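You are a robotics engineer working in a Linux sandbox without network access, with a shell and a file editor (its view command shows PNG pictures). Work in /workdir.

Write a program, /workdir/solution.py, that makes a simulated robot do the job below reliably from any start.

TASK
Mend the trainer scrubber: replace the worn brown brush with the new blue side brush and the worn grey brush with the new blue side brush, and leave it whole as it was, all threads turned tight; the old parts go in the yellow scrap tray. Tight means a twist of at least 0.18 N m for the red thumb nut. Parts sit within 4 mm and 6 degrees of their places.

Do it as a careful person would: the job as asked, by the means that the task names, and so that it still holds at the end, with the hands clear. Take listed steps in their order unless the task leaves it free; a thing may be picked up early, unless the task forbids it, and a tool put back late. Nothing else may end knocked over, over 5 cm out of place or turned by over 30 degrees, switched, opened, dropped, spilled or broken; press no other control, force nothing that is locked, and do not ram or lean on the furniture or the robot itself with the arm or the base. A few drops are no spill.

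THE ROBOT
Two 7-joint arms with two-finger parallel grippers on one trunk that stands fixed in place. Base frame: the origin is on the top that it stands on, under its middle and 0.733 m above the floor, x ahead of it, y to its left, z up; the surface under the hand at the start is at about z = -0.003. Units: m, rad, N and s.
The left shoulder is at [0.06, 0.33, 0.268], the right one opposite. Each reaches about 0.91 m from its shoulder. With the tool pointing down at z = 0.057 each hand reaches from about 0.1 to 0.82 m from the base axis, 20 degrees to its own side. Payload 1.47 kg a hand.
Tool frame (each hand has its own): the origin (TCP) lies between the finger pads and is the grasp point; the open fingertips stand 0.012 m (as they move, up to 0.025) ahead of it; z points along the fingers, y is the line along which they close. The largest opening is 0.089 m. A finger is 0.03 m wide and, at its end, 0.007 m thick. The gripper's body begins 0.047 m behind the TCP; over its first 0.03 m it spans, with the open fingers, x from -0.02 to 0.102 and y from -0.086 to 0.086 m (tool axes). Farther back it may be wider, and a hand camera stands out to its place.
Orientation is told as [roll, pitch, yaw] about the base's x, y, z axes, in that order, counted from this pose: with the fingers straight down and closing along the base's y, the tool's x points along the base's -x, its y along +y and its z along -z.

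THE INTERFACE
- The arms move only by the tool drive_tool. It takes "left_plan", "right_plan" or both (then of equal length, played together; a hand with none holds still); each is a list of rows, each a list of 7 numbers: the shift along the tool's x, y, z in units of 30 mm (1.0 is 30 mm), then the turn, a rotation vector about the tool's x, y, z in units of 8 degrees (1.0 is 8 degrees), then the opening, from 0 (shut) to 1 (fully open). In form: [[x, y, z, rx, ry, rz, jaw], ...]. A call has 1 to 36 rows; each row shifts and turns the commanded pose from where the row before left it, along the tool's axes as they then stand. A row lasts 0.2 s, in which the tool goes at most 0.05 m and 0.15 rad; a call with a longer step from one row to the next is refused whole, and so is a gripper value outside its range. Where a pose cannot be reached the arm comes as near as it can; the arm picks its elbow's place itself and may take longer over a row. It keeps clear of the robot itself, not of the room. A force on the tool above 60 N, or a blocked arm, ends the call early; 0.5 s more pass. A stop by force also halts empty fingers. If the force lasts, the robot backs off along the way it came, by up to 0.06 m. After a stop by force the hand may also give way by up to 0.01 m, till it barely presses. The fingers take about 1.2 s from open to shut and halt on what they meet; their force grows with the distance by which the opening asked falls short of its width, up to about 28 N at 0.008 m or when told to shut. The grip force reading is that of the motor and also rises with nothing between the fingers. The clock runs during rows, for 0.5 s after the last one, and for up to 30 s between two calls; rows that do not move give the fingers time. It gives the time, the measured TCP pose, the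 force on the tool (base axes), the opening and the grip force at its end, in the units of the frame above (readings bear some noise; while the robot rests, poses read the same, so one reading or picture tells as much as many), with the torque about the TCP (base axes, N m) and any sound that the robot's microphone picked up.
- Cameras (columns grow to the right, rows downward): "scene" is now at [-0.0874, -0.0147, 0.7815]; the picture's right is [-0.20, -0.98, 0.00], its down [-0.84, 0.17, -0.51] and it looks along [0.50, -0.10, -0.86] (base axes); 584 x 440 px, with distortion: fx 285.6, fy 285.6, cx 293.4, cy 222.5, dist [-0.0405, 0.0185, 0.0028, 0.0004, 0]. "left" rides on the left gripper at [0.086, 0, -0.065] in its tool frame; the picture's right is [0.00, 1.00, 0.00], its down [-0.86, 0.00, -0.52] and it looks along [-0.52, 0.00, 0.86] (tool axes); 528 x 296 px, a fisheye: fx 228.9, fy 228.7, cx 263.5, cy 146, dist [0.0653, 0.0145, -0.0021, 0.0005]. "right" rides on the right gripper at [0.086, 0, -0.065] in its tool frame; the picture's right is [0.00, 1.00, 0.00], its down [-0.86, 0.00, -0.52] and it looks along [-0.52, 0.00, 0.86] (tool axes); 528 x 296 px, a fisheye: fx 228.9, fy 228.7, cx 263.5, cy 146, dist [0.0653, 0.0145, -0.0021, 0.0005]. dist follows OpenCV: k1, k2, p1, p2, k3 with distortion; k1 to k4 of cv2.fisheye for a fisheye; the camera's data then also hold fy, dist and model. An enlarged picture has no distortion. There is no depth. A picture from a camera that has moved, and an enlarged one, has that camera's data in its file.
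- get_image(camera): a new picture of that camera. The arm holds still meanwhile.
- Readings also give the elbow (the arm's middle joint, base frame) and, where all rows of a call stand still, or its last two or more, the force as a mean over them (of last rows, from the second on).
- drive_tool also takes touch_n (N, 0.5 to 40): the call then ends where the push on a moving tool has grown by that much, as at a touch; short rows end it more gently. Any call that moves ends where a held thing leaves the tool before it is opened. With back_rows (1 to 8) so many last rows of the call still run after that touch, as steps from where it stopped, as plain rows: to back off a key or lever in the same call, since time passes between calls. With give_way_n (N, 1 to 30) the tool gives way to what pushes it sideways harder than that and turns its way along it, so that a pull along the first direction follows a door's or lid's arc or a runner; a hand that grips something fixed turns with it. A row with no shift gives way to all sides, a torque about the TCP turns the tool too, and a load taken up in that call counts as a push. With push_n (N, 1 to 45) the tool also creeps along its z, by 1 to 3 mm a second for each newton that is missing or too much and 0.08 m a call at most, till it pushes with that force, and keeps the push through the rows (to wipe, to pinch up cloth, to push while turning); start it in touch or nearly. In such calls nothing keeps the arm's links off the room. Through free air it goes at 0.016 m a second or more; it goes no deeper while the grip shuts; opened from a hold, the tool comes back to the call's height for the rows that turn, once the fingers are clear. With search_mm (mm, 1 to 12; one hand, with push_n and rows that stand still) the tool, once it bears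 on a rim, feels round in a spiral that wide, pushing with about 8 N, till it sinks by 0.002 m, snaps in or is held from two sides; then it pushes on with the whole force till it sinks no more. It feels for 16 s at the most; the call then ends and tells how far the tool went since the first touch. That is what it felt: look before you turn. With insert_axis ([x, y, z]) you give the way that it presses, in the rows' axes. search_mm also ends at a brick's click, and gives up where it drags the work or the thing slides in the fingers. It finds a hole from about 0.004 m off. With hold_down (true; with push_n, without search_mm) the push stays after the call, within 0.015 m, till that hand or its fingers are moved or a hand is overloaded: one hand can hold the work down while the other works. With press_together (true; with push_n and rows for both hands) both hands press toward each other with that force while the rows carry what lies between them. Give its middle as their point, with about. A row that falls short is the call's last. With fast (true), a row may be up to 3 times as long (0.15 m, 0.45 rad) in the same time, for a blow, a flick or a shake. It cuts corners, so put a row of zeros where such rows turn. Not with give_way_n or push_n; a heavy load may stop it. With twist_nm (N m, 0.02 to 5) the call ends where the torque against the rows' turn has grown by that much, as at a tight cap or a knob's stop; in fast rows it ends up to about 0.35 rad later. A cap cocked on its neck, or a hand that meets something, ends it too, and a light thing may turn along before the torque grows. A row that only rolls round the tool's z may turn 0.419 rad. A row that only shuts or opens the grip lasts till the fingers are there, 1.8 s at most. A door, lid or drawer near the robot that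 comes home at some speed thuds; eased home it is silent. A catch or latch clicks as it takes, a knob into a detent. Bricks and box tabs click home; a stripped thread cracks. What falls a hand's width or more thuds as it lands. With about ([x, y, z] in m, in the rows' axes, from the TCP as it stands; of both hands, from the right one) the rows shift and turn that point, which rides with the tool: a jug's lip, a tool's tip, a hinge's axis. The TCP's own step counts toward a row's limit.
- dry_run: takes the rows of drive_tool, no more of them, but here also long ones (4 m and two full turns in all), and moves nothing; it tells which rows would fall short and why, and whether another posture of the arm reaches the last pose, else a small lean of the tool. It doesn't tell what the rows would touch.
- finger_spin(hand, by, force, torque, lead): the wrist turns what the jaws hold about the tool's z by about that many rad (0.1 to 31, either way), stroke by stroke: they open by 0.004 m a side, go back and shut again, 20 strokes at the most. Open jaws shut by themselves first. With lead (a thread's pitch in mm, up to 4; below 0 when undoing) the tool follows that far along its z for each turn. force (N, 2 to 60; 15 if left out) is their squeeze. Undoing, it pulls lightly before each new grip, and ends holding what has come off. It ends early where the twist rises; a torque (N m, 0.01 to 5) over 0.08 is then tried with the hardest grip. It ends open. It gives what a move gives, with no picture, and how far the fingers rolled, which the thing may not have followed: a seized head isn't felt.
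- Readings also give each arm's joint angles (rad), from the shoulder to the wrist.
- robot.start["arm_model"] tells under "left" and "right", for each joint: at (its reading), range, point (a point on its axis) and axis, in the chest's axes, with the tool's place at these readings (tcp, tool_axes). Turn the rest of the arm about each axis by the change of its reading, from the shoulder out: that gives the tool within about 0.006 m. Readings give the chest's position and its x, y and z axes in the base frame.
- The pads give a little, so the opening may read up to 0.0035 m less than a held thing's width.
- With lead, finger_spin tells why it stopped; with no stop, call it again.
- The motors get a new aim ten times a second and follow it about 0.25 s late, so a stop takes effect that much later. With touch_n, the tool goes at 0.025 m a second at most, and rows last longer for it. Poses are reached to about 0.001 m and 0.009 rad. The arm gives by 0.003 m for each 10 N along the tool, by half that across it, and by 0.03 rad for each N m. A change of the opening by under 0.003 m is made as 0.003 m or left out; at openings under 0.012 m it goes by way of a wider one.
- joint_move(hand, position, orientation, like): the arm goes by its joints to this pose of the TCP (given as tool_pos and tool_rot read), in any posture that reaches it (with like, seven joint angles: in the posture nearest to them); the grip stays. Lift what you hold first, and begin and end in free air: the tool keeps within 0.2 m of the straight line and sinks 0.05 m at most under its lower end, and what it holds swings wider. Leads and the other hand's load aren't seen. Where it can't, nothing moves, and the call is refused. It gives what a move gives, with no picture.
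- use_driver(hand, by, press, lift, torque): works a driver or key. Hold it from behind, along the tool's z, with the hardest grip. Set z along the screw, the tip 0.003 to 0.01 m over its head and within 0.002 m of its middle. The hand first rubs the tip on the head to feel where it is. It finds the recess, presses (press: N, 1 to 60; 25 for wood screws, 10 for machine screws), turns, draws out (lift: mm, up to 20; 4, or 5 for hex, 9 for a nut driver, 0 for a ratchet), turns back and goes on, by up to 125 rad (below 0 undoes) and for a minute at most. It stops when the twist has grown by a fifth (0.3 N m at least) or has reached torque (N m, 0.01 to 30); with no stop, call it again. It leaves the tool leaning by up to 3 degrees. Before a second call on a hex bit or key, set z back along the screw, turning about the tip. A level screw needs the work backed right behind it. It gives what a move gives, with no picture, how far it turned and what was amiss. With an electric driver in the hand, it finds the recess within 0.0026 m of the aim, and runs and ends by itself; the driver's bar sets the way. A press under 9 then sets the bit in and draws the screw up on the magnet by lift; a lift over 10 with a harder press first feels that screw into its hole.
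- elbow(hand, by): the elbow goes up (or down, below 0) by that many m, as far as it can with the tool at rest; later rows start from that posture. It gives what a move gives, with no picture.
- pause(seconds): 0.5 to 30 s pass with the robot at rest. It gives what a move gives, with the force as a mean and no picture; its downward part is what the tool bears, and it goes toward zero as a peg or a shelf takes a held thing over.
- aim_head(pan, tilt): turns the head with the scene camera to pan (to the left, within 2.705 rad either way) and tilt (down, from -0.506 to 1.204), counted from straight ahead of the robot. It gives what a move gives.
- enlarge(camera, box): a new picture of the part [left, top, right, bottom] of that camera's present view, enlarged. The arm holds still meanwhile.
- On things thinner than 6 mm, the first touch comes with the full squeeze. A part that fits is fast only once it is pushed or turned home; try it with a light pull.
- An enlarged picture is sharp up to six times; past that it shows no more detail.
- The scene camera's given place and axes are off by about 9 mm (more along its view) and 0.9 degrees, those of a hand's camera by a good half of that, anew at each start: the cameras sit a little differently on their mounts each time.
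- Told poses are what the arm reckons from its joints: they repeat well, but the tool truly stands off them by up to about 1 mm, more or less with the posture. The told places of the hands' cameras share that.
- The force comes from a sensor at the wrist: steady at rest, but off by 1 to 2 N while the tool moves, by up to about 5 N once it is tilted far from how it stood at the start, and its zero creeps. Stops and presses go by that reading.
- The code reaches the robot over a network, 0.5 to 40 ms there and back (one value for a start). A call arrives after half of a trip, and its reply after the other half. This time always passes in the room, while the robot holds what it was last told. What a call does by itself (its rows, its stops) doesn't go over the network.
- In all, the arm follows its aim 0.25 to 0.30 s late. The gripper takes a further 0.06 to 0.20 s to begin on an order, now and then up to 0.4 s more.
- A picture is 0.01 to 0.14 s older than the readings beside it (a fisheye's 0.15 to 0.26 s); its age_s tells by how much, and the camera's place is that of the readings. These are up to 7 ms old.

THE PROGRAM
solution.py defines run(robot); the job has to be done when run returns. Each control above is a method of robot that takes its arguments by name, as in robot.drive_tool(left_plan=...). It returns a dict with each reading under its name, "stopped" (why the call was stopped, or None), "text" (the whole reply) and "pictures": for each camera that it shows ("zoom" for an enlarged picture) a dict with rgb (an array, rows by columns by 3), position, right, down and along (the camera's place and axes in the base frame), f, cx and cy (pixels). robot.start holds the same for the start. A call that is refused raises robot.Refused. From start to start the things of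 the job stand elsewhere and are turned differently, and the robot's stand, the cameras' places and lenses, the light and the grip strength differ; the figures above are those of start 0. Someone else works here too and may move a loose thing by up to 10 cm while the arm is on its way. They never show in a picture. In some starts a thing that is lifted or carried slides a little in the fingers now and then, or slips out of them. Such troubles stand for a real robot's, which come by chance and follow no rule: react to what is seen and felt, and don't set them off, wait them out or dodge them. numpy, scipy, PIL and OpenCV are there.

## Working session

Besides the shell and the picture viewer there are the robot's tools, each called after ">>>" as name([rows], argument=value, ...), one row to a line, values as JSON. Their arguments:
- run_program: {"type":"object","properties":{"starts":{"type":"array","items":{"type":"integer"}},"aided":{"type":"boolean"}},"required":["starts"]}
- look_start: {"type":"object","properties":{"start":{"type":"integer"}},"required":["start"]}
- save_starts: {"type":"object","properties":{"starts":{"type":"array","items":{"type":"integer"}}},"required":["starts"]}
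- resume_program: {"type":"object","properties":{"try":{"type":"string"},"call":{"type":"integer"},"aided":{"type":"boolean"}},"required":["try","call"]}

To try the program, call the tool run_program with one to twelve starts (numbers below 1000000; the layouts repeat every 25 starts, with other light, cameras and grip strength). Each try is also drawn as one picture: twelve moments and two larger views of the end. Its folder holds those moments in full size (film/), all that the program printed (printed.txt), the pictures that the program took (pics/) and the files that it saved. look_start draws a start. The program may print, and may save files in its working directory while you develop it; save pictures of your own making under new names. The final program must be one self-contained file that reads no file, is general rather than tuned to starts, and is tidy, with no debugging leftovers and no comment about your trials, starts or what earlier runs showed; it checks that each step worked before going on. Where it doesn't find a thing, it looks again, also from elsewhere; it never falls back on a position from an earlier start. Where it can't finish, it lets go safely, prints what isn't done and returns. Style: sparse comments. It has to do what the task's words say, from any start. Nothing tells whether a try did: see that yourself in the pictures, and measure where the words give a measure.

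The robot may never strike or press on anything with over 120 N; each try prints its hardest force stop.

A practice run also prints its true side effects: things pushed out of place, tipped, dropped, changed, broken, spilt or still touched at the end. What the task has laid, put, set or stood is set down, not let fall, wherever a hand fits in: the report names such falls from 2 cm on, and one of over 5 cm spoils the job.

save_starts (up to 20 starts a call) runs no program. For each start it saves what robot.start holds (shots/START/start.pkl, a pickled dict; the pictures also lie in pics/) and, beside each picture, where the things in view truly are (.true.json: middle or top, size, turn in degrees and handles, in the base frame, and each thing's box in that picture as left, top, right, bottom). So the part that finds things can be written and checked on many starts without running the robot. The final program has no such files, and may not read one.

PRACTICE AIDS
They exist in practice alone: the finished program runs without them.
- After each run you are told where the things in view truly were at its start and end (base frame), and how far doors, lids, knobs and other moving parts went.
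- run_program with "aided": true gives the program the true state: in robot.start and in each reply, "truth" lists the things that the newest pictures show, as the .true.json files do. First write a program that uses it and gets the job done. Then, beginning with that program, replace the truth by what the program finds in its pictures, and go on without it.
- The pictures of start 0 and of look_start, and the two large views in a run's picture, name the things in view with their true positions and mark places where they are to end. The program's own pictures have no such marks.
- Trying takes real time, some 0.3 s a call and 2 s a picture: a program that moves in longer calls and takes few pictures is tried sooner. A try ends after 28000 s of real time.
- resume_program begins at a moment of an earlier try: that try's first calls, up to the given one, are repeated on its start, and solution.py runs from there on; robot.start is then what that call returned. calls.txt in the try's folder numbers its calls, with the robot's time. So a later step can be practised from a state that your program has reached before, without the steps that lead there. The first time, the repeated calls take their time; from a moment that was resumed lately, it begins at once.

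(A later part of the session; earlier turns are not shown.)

```bash
cd /workdir; wc -l src/*.py; cat src/70_handler.py
```

```text
  127 src/10_geom.py
  197 src/20_arm.py
  135 src/30_view.py
   42 src/35_stereo.py
  118 src/40_colour.py
  152 src/45_edges.py
  211 src/50_world.py
  385 src/60_lookout.py
  292 src/70_handler.py
  153 src/80_job.py
 1812 total
# ---------------------------------------------------------------- carrying things

HOVER = {"nut": 0.055, "bar": 0.09, "new": 0.08, "worn": 0.08}


def opening(thing):
    return 2 * thing.radius + (0.028 if thing.is_brush else 0.02)


def grips(thing, straight=False):
    """(cost, tool pose in the part's axes) for each way to hold the part."""
    def leaning(height, degrees, back=0.0):
        return pose(UP * height, rot([0, np.radians(degrees), 0]) @ DOWN) @ pose(-UP * back)

    if not thing.upright:
        if straight:
            return []
        if not thing.is_brush:
            return [(0, leaning(0, degrees, 0.02)) for degrees in (-45, 45)]
        return [(abs(degrees - 45) / 150 + 4 * height, leaning(height, side * degrees, 0.004))
                for degrees in (45, 55, 35, 70, 90, 110, 130) for side in (1, -1) for height in (0.01, 0.026)]
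    if not thing.is_brush:
        return [(0, leaning(tip_ahead(2 * thing.radius) + 0.002 - thing.height / 2, 0))]
    return [(0, leaning(0.037, 0))] + [(0.1 + degrees / 150, leaning(0.032, side * degrees))
                                       for degrees in (15, 30, 40, 50, 60) for side in (1, -1) if not straight]


class Handler(Lookout):
    """Picks parts up and sets them down."""

    def free_spots(self, thing, lying=False):
        """Poses on clear patches of the board or the table, and their costs."""
        grid = np.stack(np.meshgrid(np.arange(-0.36, 0.37, 0.02), np.arange(-0.36, 0.37, 0.02), 0), -1).reshape(-1, 3)
        spots = apply(self.base.T, grid)
        spots[:, 2] = self.level(spots) + (thing.radius if lying else thing.height / 2)
        if lying:
            turns = rot_z(np.linspace(-1.2, 1.2, 5)) @ rot([0, -np.pi / 2, 0])
        else:
            turns = self.base.T[:3, :3] @ rot_z(np.arange(4 if thing is self.bar else 1) * np.pi / 4)
        poses = pose(spots[:, None], turns).reshape(-1, 4, 4)
        balls = apply(poses, thing.balls()[:, :3])
        room = self.distance(balls, [thing]).min(1) - thing.radius
        if thing.kind == "nut" and self.bar.rod:
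            for T in self.free_spots(self.bar)[0][:1]:
                room = np.minimum(room, box_distance(balls[:, 0], T, BAR) - thing.radius)
        clear = (room > 0.03) & (box_distance(poses[:, :3, 3], self.tray.T, TRAY * [1, 1, 9]) > 0)
        poses, balls, room = poses[clear], balls[clear], room[clear]
        rim = np.vstack([ring(thing.radius + 0.01, 0, 12), ring(0.008, 0, 4)])
        patch = (balls[:, :, None] + rim).reshape(-1, balls.shape[1] * len(rim), 3)
        patch[..., 2] = self.level(patch)
        # The table surely spans whatever stands on it.
        standing = [apply(self.board.T, rounded_rect(BOARD, 0.01, 0)), apply(self.tray.T, BODY["tray"])]
        sides = ConvexHull(np.vstack(standing + [arm.kin.shoulder for arm in self.arms])[:, :2]).equations
        beyond = (balls[..., :2] @ sides[:, :2].T + sides[:, 2]).max((1, 2)) + thing.radius
        stretch = np.array([norm((poses[:, :3, 3] - arm.kin.shoulder)[:, :2]) for arm in self.arms])
        cost = (0.6 * norm(poses[:, :2, 3] - self.base.at[:2]) + 5 * np.maximum(0.07 - room, 0)
                + np.maximum(np.abs(stretch - 0.46) - 0.14, 0).sum(0) + 2 * np.maximum(beyond, 0)
                + 4 * np.clip(np.min([roughness(view, patch) for view in self.overviews], 0) - 0.05, 0, 0.2))
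        usable, chosen = np.flatnonzero((beyond < 0.12) & (np.ptp(patch[..., 2], axis=1) == 0)), []
        for i in usable[np.argsort(cost[usable])]:
            if len(chosen) < 16 and all(np.abs(poses[i] - poses[k]).max() > 0.045 for k in chosen):
                chosen.append(i)
        return poses[chosen], cost[chosen]

    def tray_spots(self, brush):
        spots = np.array([(x, y, 0.004 + (BRUSH_H - TRAY[2]) / 2) for x in (0, -0.022, 0.022) for y in (-0.05, 0.05)])
        poses = self.tray.T @ pose(spots)
        free = self.distance(poses[:, :3, 3], [brush, self.tray]) > brush.radius + 0.015
        cost = 5 * np.abs(spots[:, 0]) - 0.3 * norm(poses[:, :2, 3] - self.base.at[:2])
        return poses[free], (cost - cost.min())[free]

    def in_tray(self, thing):
        where = apply(inv(self.tray.T), thing.at)
        return bool(np.all(np.abs(where[:2]) < TRAY[:2] / 2 - 0.015) and where[2] < 0.045)

    def clearing(self, thing, T):
        """How far the part must rise from there to be free."""
        foot = T[2, 3] - thing.height / 2
        if self.rod_through(thing, T):
            return self.base.at[2] + STUD_Z + 0.015 - foot
        return 0.06 if self.tray.distance(T[:3, 3]) < 0.075 else 0.025

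    def reach_for(self, arm, thing, grip, places):
        """The best of the places for the part held that way: its worth and the tool's pose."""
        targets, cost = places
        if not len(targets):
            return -np.inf, None
        spins = pose(R=rot_z(np.linspace(0, 2 * np.pi, 2 if thing is self.bar else 24, endpoint=False)))
        poses = targets[:, None] @ spins @ grip
        rise = np.broadcast_to([[self.clearing(thing, T)] for T in targets], poses.shape[:2])
        rod = self.rod_through(thing, targets[0])
        ignore = [t for t in self.things if t is thing or rod and (t.rod == rod or t is self.bar and t.rod)]
        merit = self.merit(arm, poses, opening(thing), ignore=ignore)
        for way in poses @ pose(-UP * HOVER[thing.kind]), shifted(poses, rise[..., None] * UP):
            ok = merit > 0
            if ok.any():
                merit[ok] = np.minimum(merit[ok], self.merit(arm, way[ok], opening(thing), ignore=ignore))
        outward = unit((poses[..., :3, 3] - arm.kin.shoulder) * [1, 1, 0])
        ease = 0.03 * np.sum(poses[..., :3, 0] * outward, -1) - 0.03 - 0.8 * np.abs(poses[..., 2, 1])
        worth = np.where(merit > 0, merit + ease - np.reshape(cost, (-1, 1)), -np.inf)
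        return worth.max(), poses.reshape(-1, 4, 4)[worth.argmax()]

    def plan(self, thing, places, straight=False):
        """The arm, grip and tool pose with which the part is best taken to one of the places."""
        best, best_worth = None, -np.inf
        for (cost, grip), arm in itertools.product(grips(thing, straight), self.arms):
            if 1 - cost < best_worth:
                continue
            taking, grasp = self.reach_for(arm, thing, grip, (thing.T[None], 0))
            if taking - cost > best_worth:
                placing = self.reach_for(arm, thing, grip, places)[0]
                worth = min(taking, placing) - cost - 0.05 * self.is_parked(arm)
                if worth > best_worth:
                    best, best_worth = (arm, grip, grasp), worth
        return best

    def fetch(self, thing, places, for_rod=False):
        """Picks the part up so that it can go to the places; if need be, it is first set down elsewhere."""
        for _ in range(8):
            direct = self.plan(thing, places(thing), for_rod)
            plan = (direct or self.plan(thing, self.free_spots(thing))
                    or not thing.upright and self.plan(thing, self.free_spots(thing, lying=True)))
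            if not plan:
                raise Trouble(f"no hand gets at the {thing.name}")
            arm = plan[0]
            if direct and (for_rod or thing.rod) and self.inspector is not arm:
                self.inspect(arm)
            elif self.pick_up(thing, *plan):
                if direct:
                    return arm
                self.set_aside(arm)
        raise Trouble(f"the {thing.name} could not be picked up")

    def pick_up(self, thing, arm, grip, grasp):
        """Gives False if the part has moved so that the grasp must be planned anew."""
        planned, hover = thing.T, pose(-UP * HOVER[thing.kind])
        arm.jaw = opening(thing)
        self.travel(arm, grasp @ hover)
        if not self.measure(arm, thing):
            self.search(thing)
            return False
        axis = 0 if thing is self.bar else 2
        was, now = planned[:3, axis], thing.T[:3, axis]
        if not thing.is_brush:
            now = now * np.sign(now @ was)
        if norm(thing.at - planned[:3, 3]) > 0.012 or angle_between(was, now) > 0.15:
            return False
        grasp = pose(thing.at, swing(was, now)) @ pose(-planned[:3, 3]) @ grasp
        arm.home_in(grasp @ pose(-UP * 0.6 * HOVER[thing.kind]))
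        if arm.move(grasp, 0.005, touch_n=4):
            raise Trouble(f"the hand met something on its way down to the {thing.name}")
        arm.set_jaw(0)
        self.check_grip(arm, thing)
        arm.load = thing, inv(grip)
        self.lift(arm)
        return True

    def lift(self, arm):
        thing = arm.load[0]
        if thing.rod:
            self.inspector = None
        goal = thing.at[2] + self.clearing(thing, thing.T)
        for _ in range(4):
            rise = goal - (arm.pose @ arm.load[1])[2, 3]
            if rise < 0.006:
                thing.rod = 0
                return
            arm.shift(UP * rise, 0.005, touch_n=10)
            self.measure_load(arm)
        raise Trouble(f"the {thing.name} is caught on something")

    def levelled(self, arm, target):
        """The tool's pose, near its present one, that has the held part in the target's place."""
        thing, held = arm.load
        R = (arm.pose @ held)[:3, :3]
        R = swing(R[:, 2], target[:3, 2]) @ R
        if thing is self.bar:
            R = swing(R[:, 0], target[:3, 0] * np.sign(R[:, 0] @ target[:3, 0])) @ R
        return pose(target[:3, 3], R) @ inv(held)

    def set_aside(self, arm):
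        thing, held = arm.load
        for lying in False, True:
            worth, tool = self.reach_for(arm, thing, inv(held), self.free_spots(thing, lying))
            if worth > -np.inf:
                self.travel(arm, shifted(tool, UP * 0.03))
                return self.set_down(arm, tool @ held)
        raise Trouble(f"there is no free place for the {thing.name}")

    def put_in_tray(self, arm):
        for _ in range(4):
            thing, held = arm.load
            worth, tool = self.reach_for(arm, thing, inv(held), self.tray_spots(thing))
            if worth == -np.inf:
                raise Trouble("the scrap tray is out of this hand's reach")
            planned = self.tray.T
            self.travel(arm, shifted(tool, UP * 0.06))
            if not self.measure_tray(arm):
                self.tray.lost_at = self.tray.at
                raise Trouble("the scrap tray is not where it was")
            spot = (tool @ held)[:3, 3]
            if norm(apply(self.tray.T @ inv(planned), spot) - spot) < 0.012:
                return self.set_down(arm, tool @ held)
        raise Trouble("the scrap tray does not keep its place")

    def set_down(self, arm, target):
        thing = arm.load[0]
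        self.measure_load(arm)
        tool = self.levelled(arm, target)
        arm.move(pose([*tool[:2, 3], arm.aim[2, 3]], tool[:3, :3]))
        near = shifted(tool, UP * 0.008)
        if not (arm.move(near, 0.004, touch_n=3.5) or arm.move(shifted(tool, -UP * 0.016), 0.002, touch_n=3.5)):
            raise Trouble(f"there is nothing to bear the {thing.name} there")
        self.measure_load(arm)
        if (arm.pose @ arm.load[1])[2, 3] > target[2, 3] + 0.25 * thing.height + 0.003:
            self.things.append(Thing("obstacle", "obstacle", shifted(target, -UP * BRUSH_H / 2)))
            raise Trouble(f"something is in the way of the {thing.name}")
        self.let_go(arm, target)

    def let_go(self, arm, T):
        """Opens, draws back, and looks how the part has come to stand."""
        thing = arm.load[0]
        arm.set_jaw(arm.width + 0.005)
        arm.set_jaw(opening(thing) - 0.004)
        arm.load, thing.T, thing.rod = None, T, self.rod_through(thing, T)
        arm.move(arm.aim @ pose(-UP * HOVER[thing.kind]), 0.015)
        if not self.measure(arm, thing):
            self.search(thing)

    def slide_on(self, arm, rod, seat):
        """Lowers the held part over the stud until it rests at the seat."""
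        thing, held = arm.load
        worth, tool = self.reach_for(arm, thing, inv(held), (seat[None], 0))
        if worth == -np.inf:
            raise Trouble(f"this hand cannot bring the {thing.name} to its place")
        rise = UP * self.clearing(thing, seat)
        seen = max(self.rods, key=lambda r: self.rods[r].at @ tool[:3, 0]) if thing is self.bar else rod
        beside = [[0, 0.035, -0.01], [0, -0.035, -0.01]] if thing is self.bar else [[-0.055, 0, -0.01], [-0.03, 0.05, -0.01], [-0.03, -0.05, -0.01]]
        beside = shifted(tool, rise) @ pose(beside)
        self.travel(arm, beside[np.argmax(self.merit(arm, beside, arm.width))])
        self.inspector = None
        seat = shifted(seat, (self.sight_stud(arm, seen) - self.rods[seen].at) * (0.5 if thing is self.bar else 0.8))
        self.measure_load(arm)
        arm.home_in(shifted(self.levelled(arm, seat), rise - UP * 0.005), 0.0003)
        for _ in range(4):
            for gap, step in (0.008, 0.004), (-0.01, 0.002):
                drop = (arm.pose @ arm.load[1])[2, 3] - seat[2, 3] - gap
                if drop > 0 and arm.shift(-UP * drop, step, touch_n=4):
                    break
            else:
                raise Trouble(f"the {thing.name} found no seat")
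            self.measure_load(arm)
            if (arm.pose @ arm.load[1])[2, 3] < seat[2, 3] + 0.002:
                return seat
            arm.follow([arm.aim] * 3, push_n=6, search_mm=4)
        raise Trouble(f"the {thing.name} does not go over the stud")

    def recover(self):
        """Frees the hands after a step has gone wrong."""
        self.inspector = None
        for arm in self.arms:
            if self.is_parked(arm) and not arm.load:
                continue
            self.link("pause", seconds=1.5)
            arm.aim = arm.pose
            if arm.load and (arm.width < 2 * arm.load[0].radius - 0.012 or not self.back_out(arm)):
                arm.load[0].lost_at, arm.load = (arm.pose @ arm.load[1])[:3, 3], None
            if arm.load:
                arm.load[0].rod = 0
                self.set_aside(arm)
            else:
                arm.set_jaw(max(arm.jaw, arm.width + 0.01))
                self.back_out(arm)

    def unload_here(self, arm):
        arm.shift(UP * (self.table - arm.aim[2, 3]), 0.004, touch_n=3.5)
        arm.set_jaw(opening(arm.load[0]))
        arm.load[0].T, arm.load = arm.pose @ arm.load[1], None
        self.back_out(arm)

    def back_out(self, arm):
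        """Raises the hand until it is clear; tells whether nothing held it back."""
        for _ in range(10):
            higher = shifted(arm.aim, UP * 0.02)
            _, spare, room = self.judge(arm, np.array([arm.aim, higher]), arm.width, arm.load, on_the_way=True)
            if room[0] > 0.015 or spare[1] < 0.004:
                break
            if arm.move(higher, 0.003, touch_n=6):
                return False
        return True
```

```bash
cd /workdir; cat src/80_job.py src/50_world.py
```

```text
# ---------------------------------------------------------------- the job

STROKE_END = 2.15
TIGHT = 0.3
LEAD = PITCH / (2 * np.pi)


class Mender(Handler):
    def reach_round(self, nut, wrist):
        """Centres a hand on the nut, as seen from two sides, and lowers it; gives the arm and the nut's gap."""
        def ease(arm):
            poses = arm.above(nut.at + UP * 0.075, np.linspace(-2.2, 2.2, 5))
            return self.merit(arm, poses, 0.05).min() - abs(norm((nut.at - arm.kin.shoulder)[:2]) - 0.45) - 0.1 * self.is_parked(arm)

        arm = max(self.arms, key=ease)
        arm.jaw, half_turn = opening(nut), np.sign(wrist) * np.pi
        self.travel(arm, arm.above(nut.at + UP * 0.07, wrist - half_turn))
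        first = self.sight_nut(arm.camera, nut.at)[1]
        arm.roll(-half_turn)
        second = self.sight_nut(arm.camera, nut.at)[1]
        seat = self.seat(nut, nut.rod)[:3, 3]
        centre = (first + second) / 2
        if norm(first - second) > 0.004 or norm((centre - seat)[:2]) > 0.008:
            raise Trouble("the scrubber has moved")
        gap = np.clip(centre[2] - seat[2], 0, THREAD)
        R = swing(arm.pose[:3, 2], -UP) @ arm.pose[:3, :3]
        grasp = pose([*centre[:2], seat[2] + gap - NUT_H / 2 + 0.0025 + tip_ahead(2 * NUT_R)], R)
        arm.home_in(shifted(grasp, UP * 0.02), 0.0003)
        if arm.shift(-UP * 0.02, 0.004, touch_n=4):
            raise Trouble(f"the hand met something on its way down to the {nut.name}")
        arm.home_in(grasp, 0.0004, 2)
        self.inspector = None
        return arm, gap

    def regrip(self, arm, nut, wrist):
        if abs(arm.wrist - wrist) > 0.3:
            arm.set_jaw(2 * NUT_R + 0.009)
            arm.roll(arm.wrist - wrist)
        arm.set_jaw(0)
        self.check_grip(arm, nut)

    def unscrew(self, nut):
        if not nut.rod:
            return
        arm, gap = self.reach_round(nut, -STROKE_END)
        nut.to_turn = gap / LEAD
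        for stroke in range(13):
            self.regrip(arm, nut, -STROKE_END)
            begun = arm.wrist
            if stroke == 0:
                arm.roll(-0.35, turn=0.06, twist_nm=1.5)
            angle = STROKE_END - arm.wrist
            if arm.roll(-angle, -angle * LEAD, twist_nm=0.4):
                raise Trouble(f"the {nut.name} binds")
            nut.to_turn = min(nut.to_turn + STROKE_END - begun, THREAD / LEAD)
            if nut.to_turn > THREAD / LEAD - 2 and not arm.shift(UP * 0.007, 0.001, touch_n=3.5):
                arm.load, nut.T = (nut, inv(grips(nut)[0][1])), self.seat(nut, nut.rod)
                self.lift(arm)
                return self.set_aside(arm)
        raise Trouble(f"the {nut.name} does not come off")

    def take_off_bar(self):
        if self.bar.rod:
            self.set_aside(self.fetch(self.bar, self.free_spots))

    def scrap(self, brush):
        if not self.in_tray(brush):
            self.put_in_tray(self.fetch(brush, self.tray_spots))
        if not self.in_tray(brush):
            raise Trouble(f"the {brush.name} is not in the tray")

    def put_on(self, thing, rod):
        if not thing.rod:
            arm = self.fetch(thing, lambda _: (self.seat(thing, rod)[None], 0), for_rod=True)
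            self.let_go(arm, self.slide_on(arm, rod, self.seat(thing, rod)))
        if not thing.rod or abs(thing.at[2] - self.seat(thing, rod)[2, 3]) > 0.003:
            raise Trouble(f"the {thing.name} does not sit in its place")

    def screw_on(self, nut, rod):
        if not nut.rod:
            arm = self.fetch(nut, lambda _: (self.seat(nut, rod)[None], 0), for_rod=True)
            T = self.slide_on(arm, rod, shifted(self.seat(nut, rod), UP * THREAD))
            axis, angles = (arm.pose @ arm.load[1])[:3, 3], np.linspace(0, np.clip(arm.wrist + 2.6, 0.2, 1.5), 12)[1:]
            arm.follow(pose(axis - np.outer(angles * LEAD + 0.0005, UP), rot_z(-angles)) @ pose(-axis) @ arm.aim)
            nut.to_turn = THREAD / LEAD - angles[-1]
            self.let_go(arm, T)
            if not nut.rod:
                raise Trouble(f"the {nut.name} did not stay on its stud")
        arm, gap = self.reach_round(nut, STROKE_END)
        lowest = arm.aim[2, 3] - gap
        nut.to_turn = min(nut.to_turn, gap / LEAD + 4)
        while nut.to_turn > 2.5:
            self.regrip(arm, nut, STROKE_END)
            angle = min(arm.wrist + STROKE_END, nut.to_turn - 2.4)
            nut.to_turn -= angle
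            if arm.roll(angle, min(angle * LEAD, arm.aim[2, 3] - lowest), twist_nm=0.12):
                break
        self.tighten(arm, nut)

    def tighten(self, arm, nut):
        """Spins the nut on until it has twice withstood the twist, and looks that it is down on the bar."""
        withstood = 0
        for _ in range(8):
            reply = self.link("finger_spin", hand=arm.name, by=8, lead=PITCH * 1000, force=20, torque=TIGHT)
            arm.aim, arm.jaw = arm.pose, arm.width
            withstood += "torque asked for" in (reply["stopped"] or "")
            if withstood == 2:
                break
        arm.shift(UP * HOVER["nut"], 0.015)
        if withstood < 2 or self.sight_nut(arm.camera, nut.at)[1][2] > self.seat(nut, nut.rod)[2, 3] + 0.0025:
            raise Trouble(f"the {nut.name} is not tight on the bar")

    def persist(self, step, *arguments):
        """Does the step; after a mishap, frees the hands, finds things again and has another go."""
        for tries_left in range(5, -1, -1):
            try:
                if tries_left < 5:
                    self.recover()
                    self.inspect(min(self.arms, key=lambda arm: norm(arm.pose[:3, 3] - self.base.at)))
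                    for thing in self.things:
                        if thing.lost_at is not None:
                            self.search(thing)
                return step(*arguments)
            except Exception:
                if not tries_left:
                    raise

    def mend(self):
        steps = [(f"undo the {nut.name}", self.unscrew, nut) for nut in self.nuts]
        steps.append(("take off the tie bar", self.take_off_bar))
        for rod, worn, new in zip(self.rods, self.worn, self.new):
            steps += [(f"put the {worn.name} in the tray", self.scrap, worn), (f"fit the {new.name}", self.put_on, new, rod)]
        steps.append(("put the tie bar back", self.put_on, self.bar, 1))
        steps += [(f"screw the {nut.name} on tight", self.screw_on, nut, rod) for rod, nut in zip(self.rods, self.nuts)]
        try:
            self.survey()
            while steps:
                self.persist(*steps[0][1:])
                steps.pop(0)
            print("The scrubber is mended.")
        except Exception as trouble:
            print(f"Stopped: {trouble}. Not done: {'; '.join(step[0] for step in steps)}.")
                self.recover()
        for arm in sorted(self.arms, key=self.is_parked):
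            with contextlib.suppress(Trouble):
                if arm.load:
                    self.unload_here(arm)
                self.park(arm)


def run(robot):
    Mender(Link(robot)).mend()
# ---------------------------------------------------------------- the work place

class Thing:
    """T is the pose of its middle, or of the underside for base and board; rod is -1, 1, or 0 if loose."""

    def __init__(self, kind, name, T=None, rod=0):
        self.kind, self.name, self.T, self.rod = kind, name, T, rod
        self.radius = {"nut": NUT_R, "new": BRUSH_R, "worn": WORN_R, "bar": BAR[1] / 2}.get(kind, 0.006)
        self.height = {"nut": NUT_H, "bar": BAR[2], "rod": STUD_Z, "tray": TRAY[2]}.get(kind, BRUSH_H)
        self.is_brush = kind in ("new", "worn")
        self.lost_at, self.to_turn = None, 0.0

    @property
    def at(self):
        return self.T[:3, 3]

    @property
    def top(self):
        return apply(self.T, UP * self.height / 2)

    @property
    def upright(self):
        return self.T[2, 2] > 0.9

    def distance(self, points):
        if self.kind == "base":
            return np.minimum(box_distance(points, self.T, PLATE * [1, 1, 2]), box_distance(points, self.T, MAT))
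        if self.kind == "tray":
            return np.maximum(box_distance(points, self.T, TRAY),
                              -box_distance(points, self.T @ pose(UP * 0.484), [*TRAY[:2] - 0.006, 1.0]))
        if self.kind in ("bar", "board"):
            return box_distance(points, self.T, BAR if self.kind == "bar" else BOARD * [1, 1, 2])
        return cylinder_distance(points, self.T, self.radius, self.height)

    def balls(self):
        if self.kind == "bar":
            return np.array([(x, 0, 0, 0.014) for x in np.linspace(-0.08, 0.08, 9)])
        if self.kind == "nut":
            return np.array([(0, 0, 0, NUT_R)])
        return np.array([(0, 0, z, self.radius + 0.002) for z in (-0.028, 0, 0.025)])


class Planner:
    """Knows what stands where, and finds poses and ways that keep clear of it."""

    def __init__(self, link):
        self.link = link
        self.arms = [Arm(link, "left"), Arm(link, "right")]
        self.things, self.table, self.clutter, self.wary = [], -0.004, None, False
        self.board = Thing("board", "work board")

    def other(self, arm):
        return self.arms[arm is self.arms[0]]

    def parking(self, arm):
        turn = rot_z(arm.rest_heading)
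        return pose(arm.kin.shoulder + turn @ [0.37, 0, arm.rest_height], turn @ rot_z(np.pi) @ DOWN)

    def headroom(self, points):
        d = points[..., 2] - self.table
        return d if self.board.T is None else np.minimum(d, self.board.distance(points))

    def distance(self, points, ignore=()):
        held = [a.load[0] for a in self.arms if a.load]
        mast = np.multiply.outer(np.interp(points[..., 2], [0.25, 0.7], [0, -0.16]), [1, 0])
        d = norm(points[..., :2] - mast) - 0.05
        for thing in self.things:
            if thing not in ignore and thing not in held and thing.T is not None:
                d = np.minimum(d, thing.distance(points))
        if self.clutter is not None:
            d = np.minimum(d, self.clutter.query(points, distance_upper_bound=0.2)[0] - 0.015)
        for arm in self.arms:
            d = np.minimum(d, cylinder_distance(points, pose(arm.kin.shoulder * [1, 1, 0]), 0.075, 0.3))
        return d

    def distance_to_arms(self, arm, points, other_parked):
        other = self.other(arm)
        if not other_parked:
            return other.distance(points) - 0.02
        T = self.parking(other)
        return arm_distance(points, T, other.kin.inverse(T[None])[1], 0.03) - 0.02

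    def judge(self, arm, poses, width, load=None, ignore=(), on_the_way=False):
        """Joint angles, stretch to spare and clearance for each pose; below zero where out of reach."""
        q, joints, spare = arm.kin.inverse(poses)
        room, ok = np.full(len(poses), -1.0), spare > 0.004
        if ok.any():
            fingers, body = hand_balls(width)
            balls = [fingers - [0, 0, 0, 0.008], body]
            if load:
                carried = load[0].balls()
                balls.append(np.c_[apply(load[1], carried[:, :3]), carried[:, 3]])
            balls = np.vstack(balls)
            hand, (links, radii) = apply(poses[ok], balls[:, :3]), link_balls(joints[ok])
            points = np.concatenate([hand, links], 1)
            radii = np.r_[balls[:, 3], radii]
            d = np.minimum(self.distance(points, ignore), self.distance_to_arms(arm, points, not on_the_way)) - radii
            height, aslant = self.headroom(points), poses[ok, 2, 2:3] > -0.99
            floor = height - radii if on_the_way else np.where(height > 0.0075 * aslant, 3 * (height - radii), 0)
            own = cylinder_distance(hand, pose(arm.kin.shoulder), 0.09, 0.24) - balls[:, 3]
            room[ok] = np.min([d.min(1), floor.min(1), own.min(1)], 0)
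        return q, spare, room

    def merit(self, arm, poses, width, load=None, ignore=()):
        """Above zero for poses that can be taken up, and 1 for those with ample room and reach."""
        q, spare, room = self.judge(arm, poses.reshape(-1, 4, 4), width, load, ignore)
        stretch = norm((apply(poses.reshape(-1, 4, 4), -0.247 * UP) - arm.kin.shoulder)[:, :2])
        terms = [(room - 0.006) / 0.025, (spare - 0.004) / 0.02, (2.8 - np.abs(q[:, 6])) / 0.5,
                 (np.abs(q[:, 5]) - 0.05) / 0.3, (stretch - 0.1) / 0.22]
        terms = np.minimum(terms, 1)
        return np.where(terms.min(0) > 0, 0.5 * (terms.min(0) + terms.mean(0)), -1).reshape(poses.shape[:-2])

    def sweep(self, arm, A, B, extra_turn, straight, step):
        """Poses from A to B, on a straight line or round the shoulder."""
        def split(T):
            d, z = T[:3, 3] - arm.kin.shoulder, T[:3, 2]
            heading, lean = np.arctan2(d[1], d[0]), swing(-UP, z)
            spin = rotvec(lean.T @ T[:3, :3] @ DOWN)[2]
            return np.r_[heading, norm(d[:2]), d[2], spin, rotvec(lean) @ rot_z(heading)]

        def poses_at(s):
            v = a + s[:, None] * (b - a)
            p = arm.kin.shoulder + np.c_[v[:, 1] * np.cos(v[:, 0]), v[:, 1] * np.sin(v[:, 0]), v[:, 2]]
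            if straight:
                p = A[:3, 3] + s[:, None] * (B[:3, 3] - A[:3, 3])
            return pose(p, rot((rot_z(v[:, 0]) @ v[:, 4:, None])[..., 0]) @ rot_z(v[:, 3]) @ DOWN)

        a, b = split(A), split(B)
        turn = wrap(b[3] - a[3])
        b[3] = a[3] + turn - extra_turn * 2 * np.pi * (1 if turn >= 0 else -1)
        fine = poses_at(np.linspace(0, 1, 21))
        steps = inv(fine[:-1]) @ fine[1:]
        n = int(np.ceil(20 * max(norm(steps[:, :3, 3]).max() / step, norm(rotvec(steps[:, :3, :3])).max() / 0.14)))
        return poses_at(np.linspace(0, 1, max(n, 1) + 1)[1:])

    def raised(self, arm, T, height):
        """The pose lifted to that height, and drawn toward the shoulder as far as reach demands."""
        if height <= T[2, 3]:
            return T
        rise = height - T[2, 3]
        inward = unit((arm.kin.shoulder - T[:3, 3]) * [1, 1, 0])
        options = shifted(T, UP * rise + np.outer([0, 0.25, 0.5, 0.8, 1.2], inward * rise))
        return options[np.argmax(arm.kin.inverse(options)[2] > 0.008)]

    def route(self, arm, goal):
        start, step = arm.aim, 0.025 if arm.load else 0.04

        def judge(poses):
            return self.judge(arm, poses, arm.width, arm.load, on_the_way=True)

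        ends = judge(np.array([start, goal]))[2]
        ends = np.clip(ends, -0.03, 0.03) - 0.004
        low, best = min(start[2, 3], goal[2, 3]), (-0.02, None)
        # Loose things may have been moved, so longer ways go over them all.
        cruise = self.table + 0.16 + (arm.load[0].height * 0.6 if arm.load else 0)
        cruise = max(low, cruise) if norm(goal[:2, 3] - start[:2, 3]) > 0.03 else low
        for height in np.r_[cruise + [0, 0.03, 0.06, 0.1, 0.14, 0.18, 0.23, 0.3], np.arange(cruise, low, -0.03) - 0.03]:
            A, B = self.raised(arm, start, height), self.raised(arm, goal, height)
            up = line(start, A, step) if A is not start else np.empty((0, 4, 4))
            down = line(B, goal, step) if B is not goal else np.empty((0, 4, 4))
            for extra_turn, straight in itertools.product((0, 1), (True, False)):
                across = self.sweep(arm, A, B, extra_turn, straight, step)
                poses = np.concatenate([up, across, down])
                q, _, room = judge(poses)
                wrist = np.abs(np.unwrap(np.r_[arm.joints[6], q[:, 6]]))
                if wrist[-1] > np.pi or wrist.max() > max(3.0, wrist[:2].max() + 0.1):
                    continue
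                need = np.minimum(ends[0] + 0.4 * norm(across[:, :3, 3] - start[:3, 3]),
                                  ends[1] + 0.4 * norm(across[:, :3, 3] - goal[:3, 3]))
                need = np.r_[[ends[0]] * len(up), np.minimum(need, 0.026), [ends[1]] * len(down)]
                margin = (room - need).min()
                if margin >= 0:
                    return poses
                best = max(best, (margin, poses), key=lambda option: option[0])
        return best[1]

    def travel(self, arm, goal, within=0.0015):
        other = self.other(arm)
        if norm(goal[:3, 3] - self.parking(arm)[:3, 3]) > 0.01:
            self.park(other)
            if abs(arm.joints[2]) > 1.4 and not arm.load:
                self.park(arm)
        way = self.route(arm, goal)
        if way is None and self.is_parked(other):
            other.rest_height = 0.28
            self.park(other)
            way = self.route(arm, goal)
        if way is None:
            raise Trouble(f"there is no clear way for the {arm.name} arm")
        stopped = arm.follow(way, **({"touch_n": 10} if self.wary else {}))
        self.wary = bool(stopped)
        if stopped:
            raise Trouble(f"the {arm.name} arm was stopped on its way: {stopped}")
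        sag = arm.kin.inverse(goal[None])[1][0, 3] - arm.read("elbow")
        if norm(sag) > 0.07 and sag[2] > 0.005:
            self.link("elbow", hand=arm.name, by=float(sag[2] + 0.02))
        arm.home_in(goal, within)

    def is_parked(self, arm):
        return norm(arm.pose[:3, 3] - self.parking(arm)[:3, 3]) < 0.02

    def park(self, arm):
        if not self.is_parked(arm):
            self.travel(arm, self.parking(arm), 0.005)
        if abs(arm.joints[2]) > 1 and not arm.load:
            with contextlib.suppress(Trouble):
                self.link("joint_move", hand=arm.name, position=arm.read("tool_pos"), orientation=arm.read("tool_rot"),
                          like=arm.kin.inverse(arm.pose[None])[0][0].tolist())
                arm.aim = arm.pose
```

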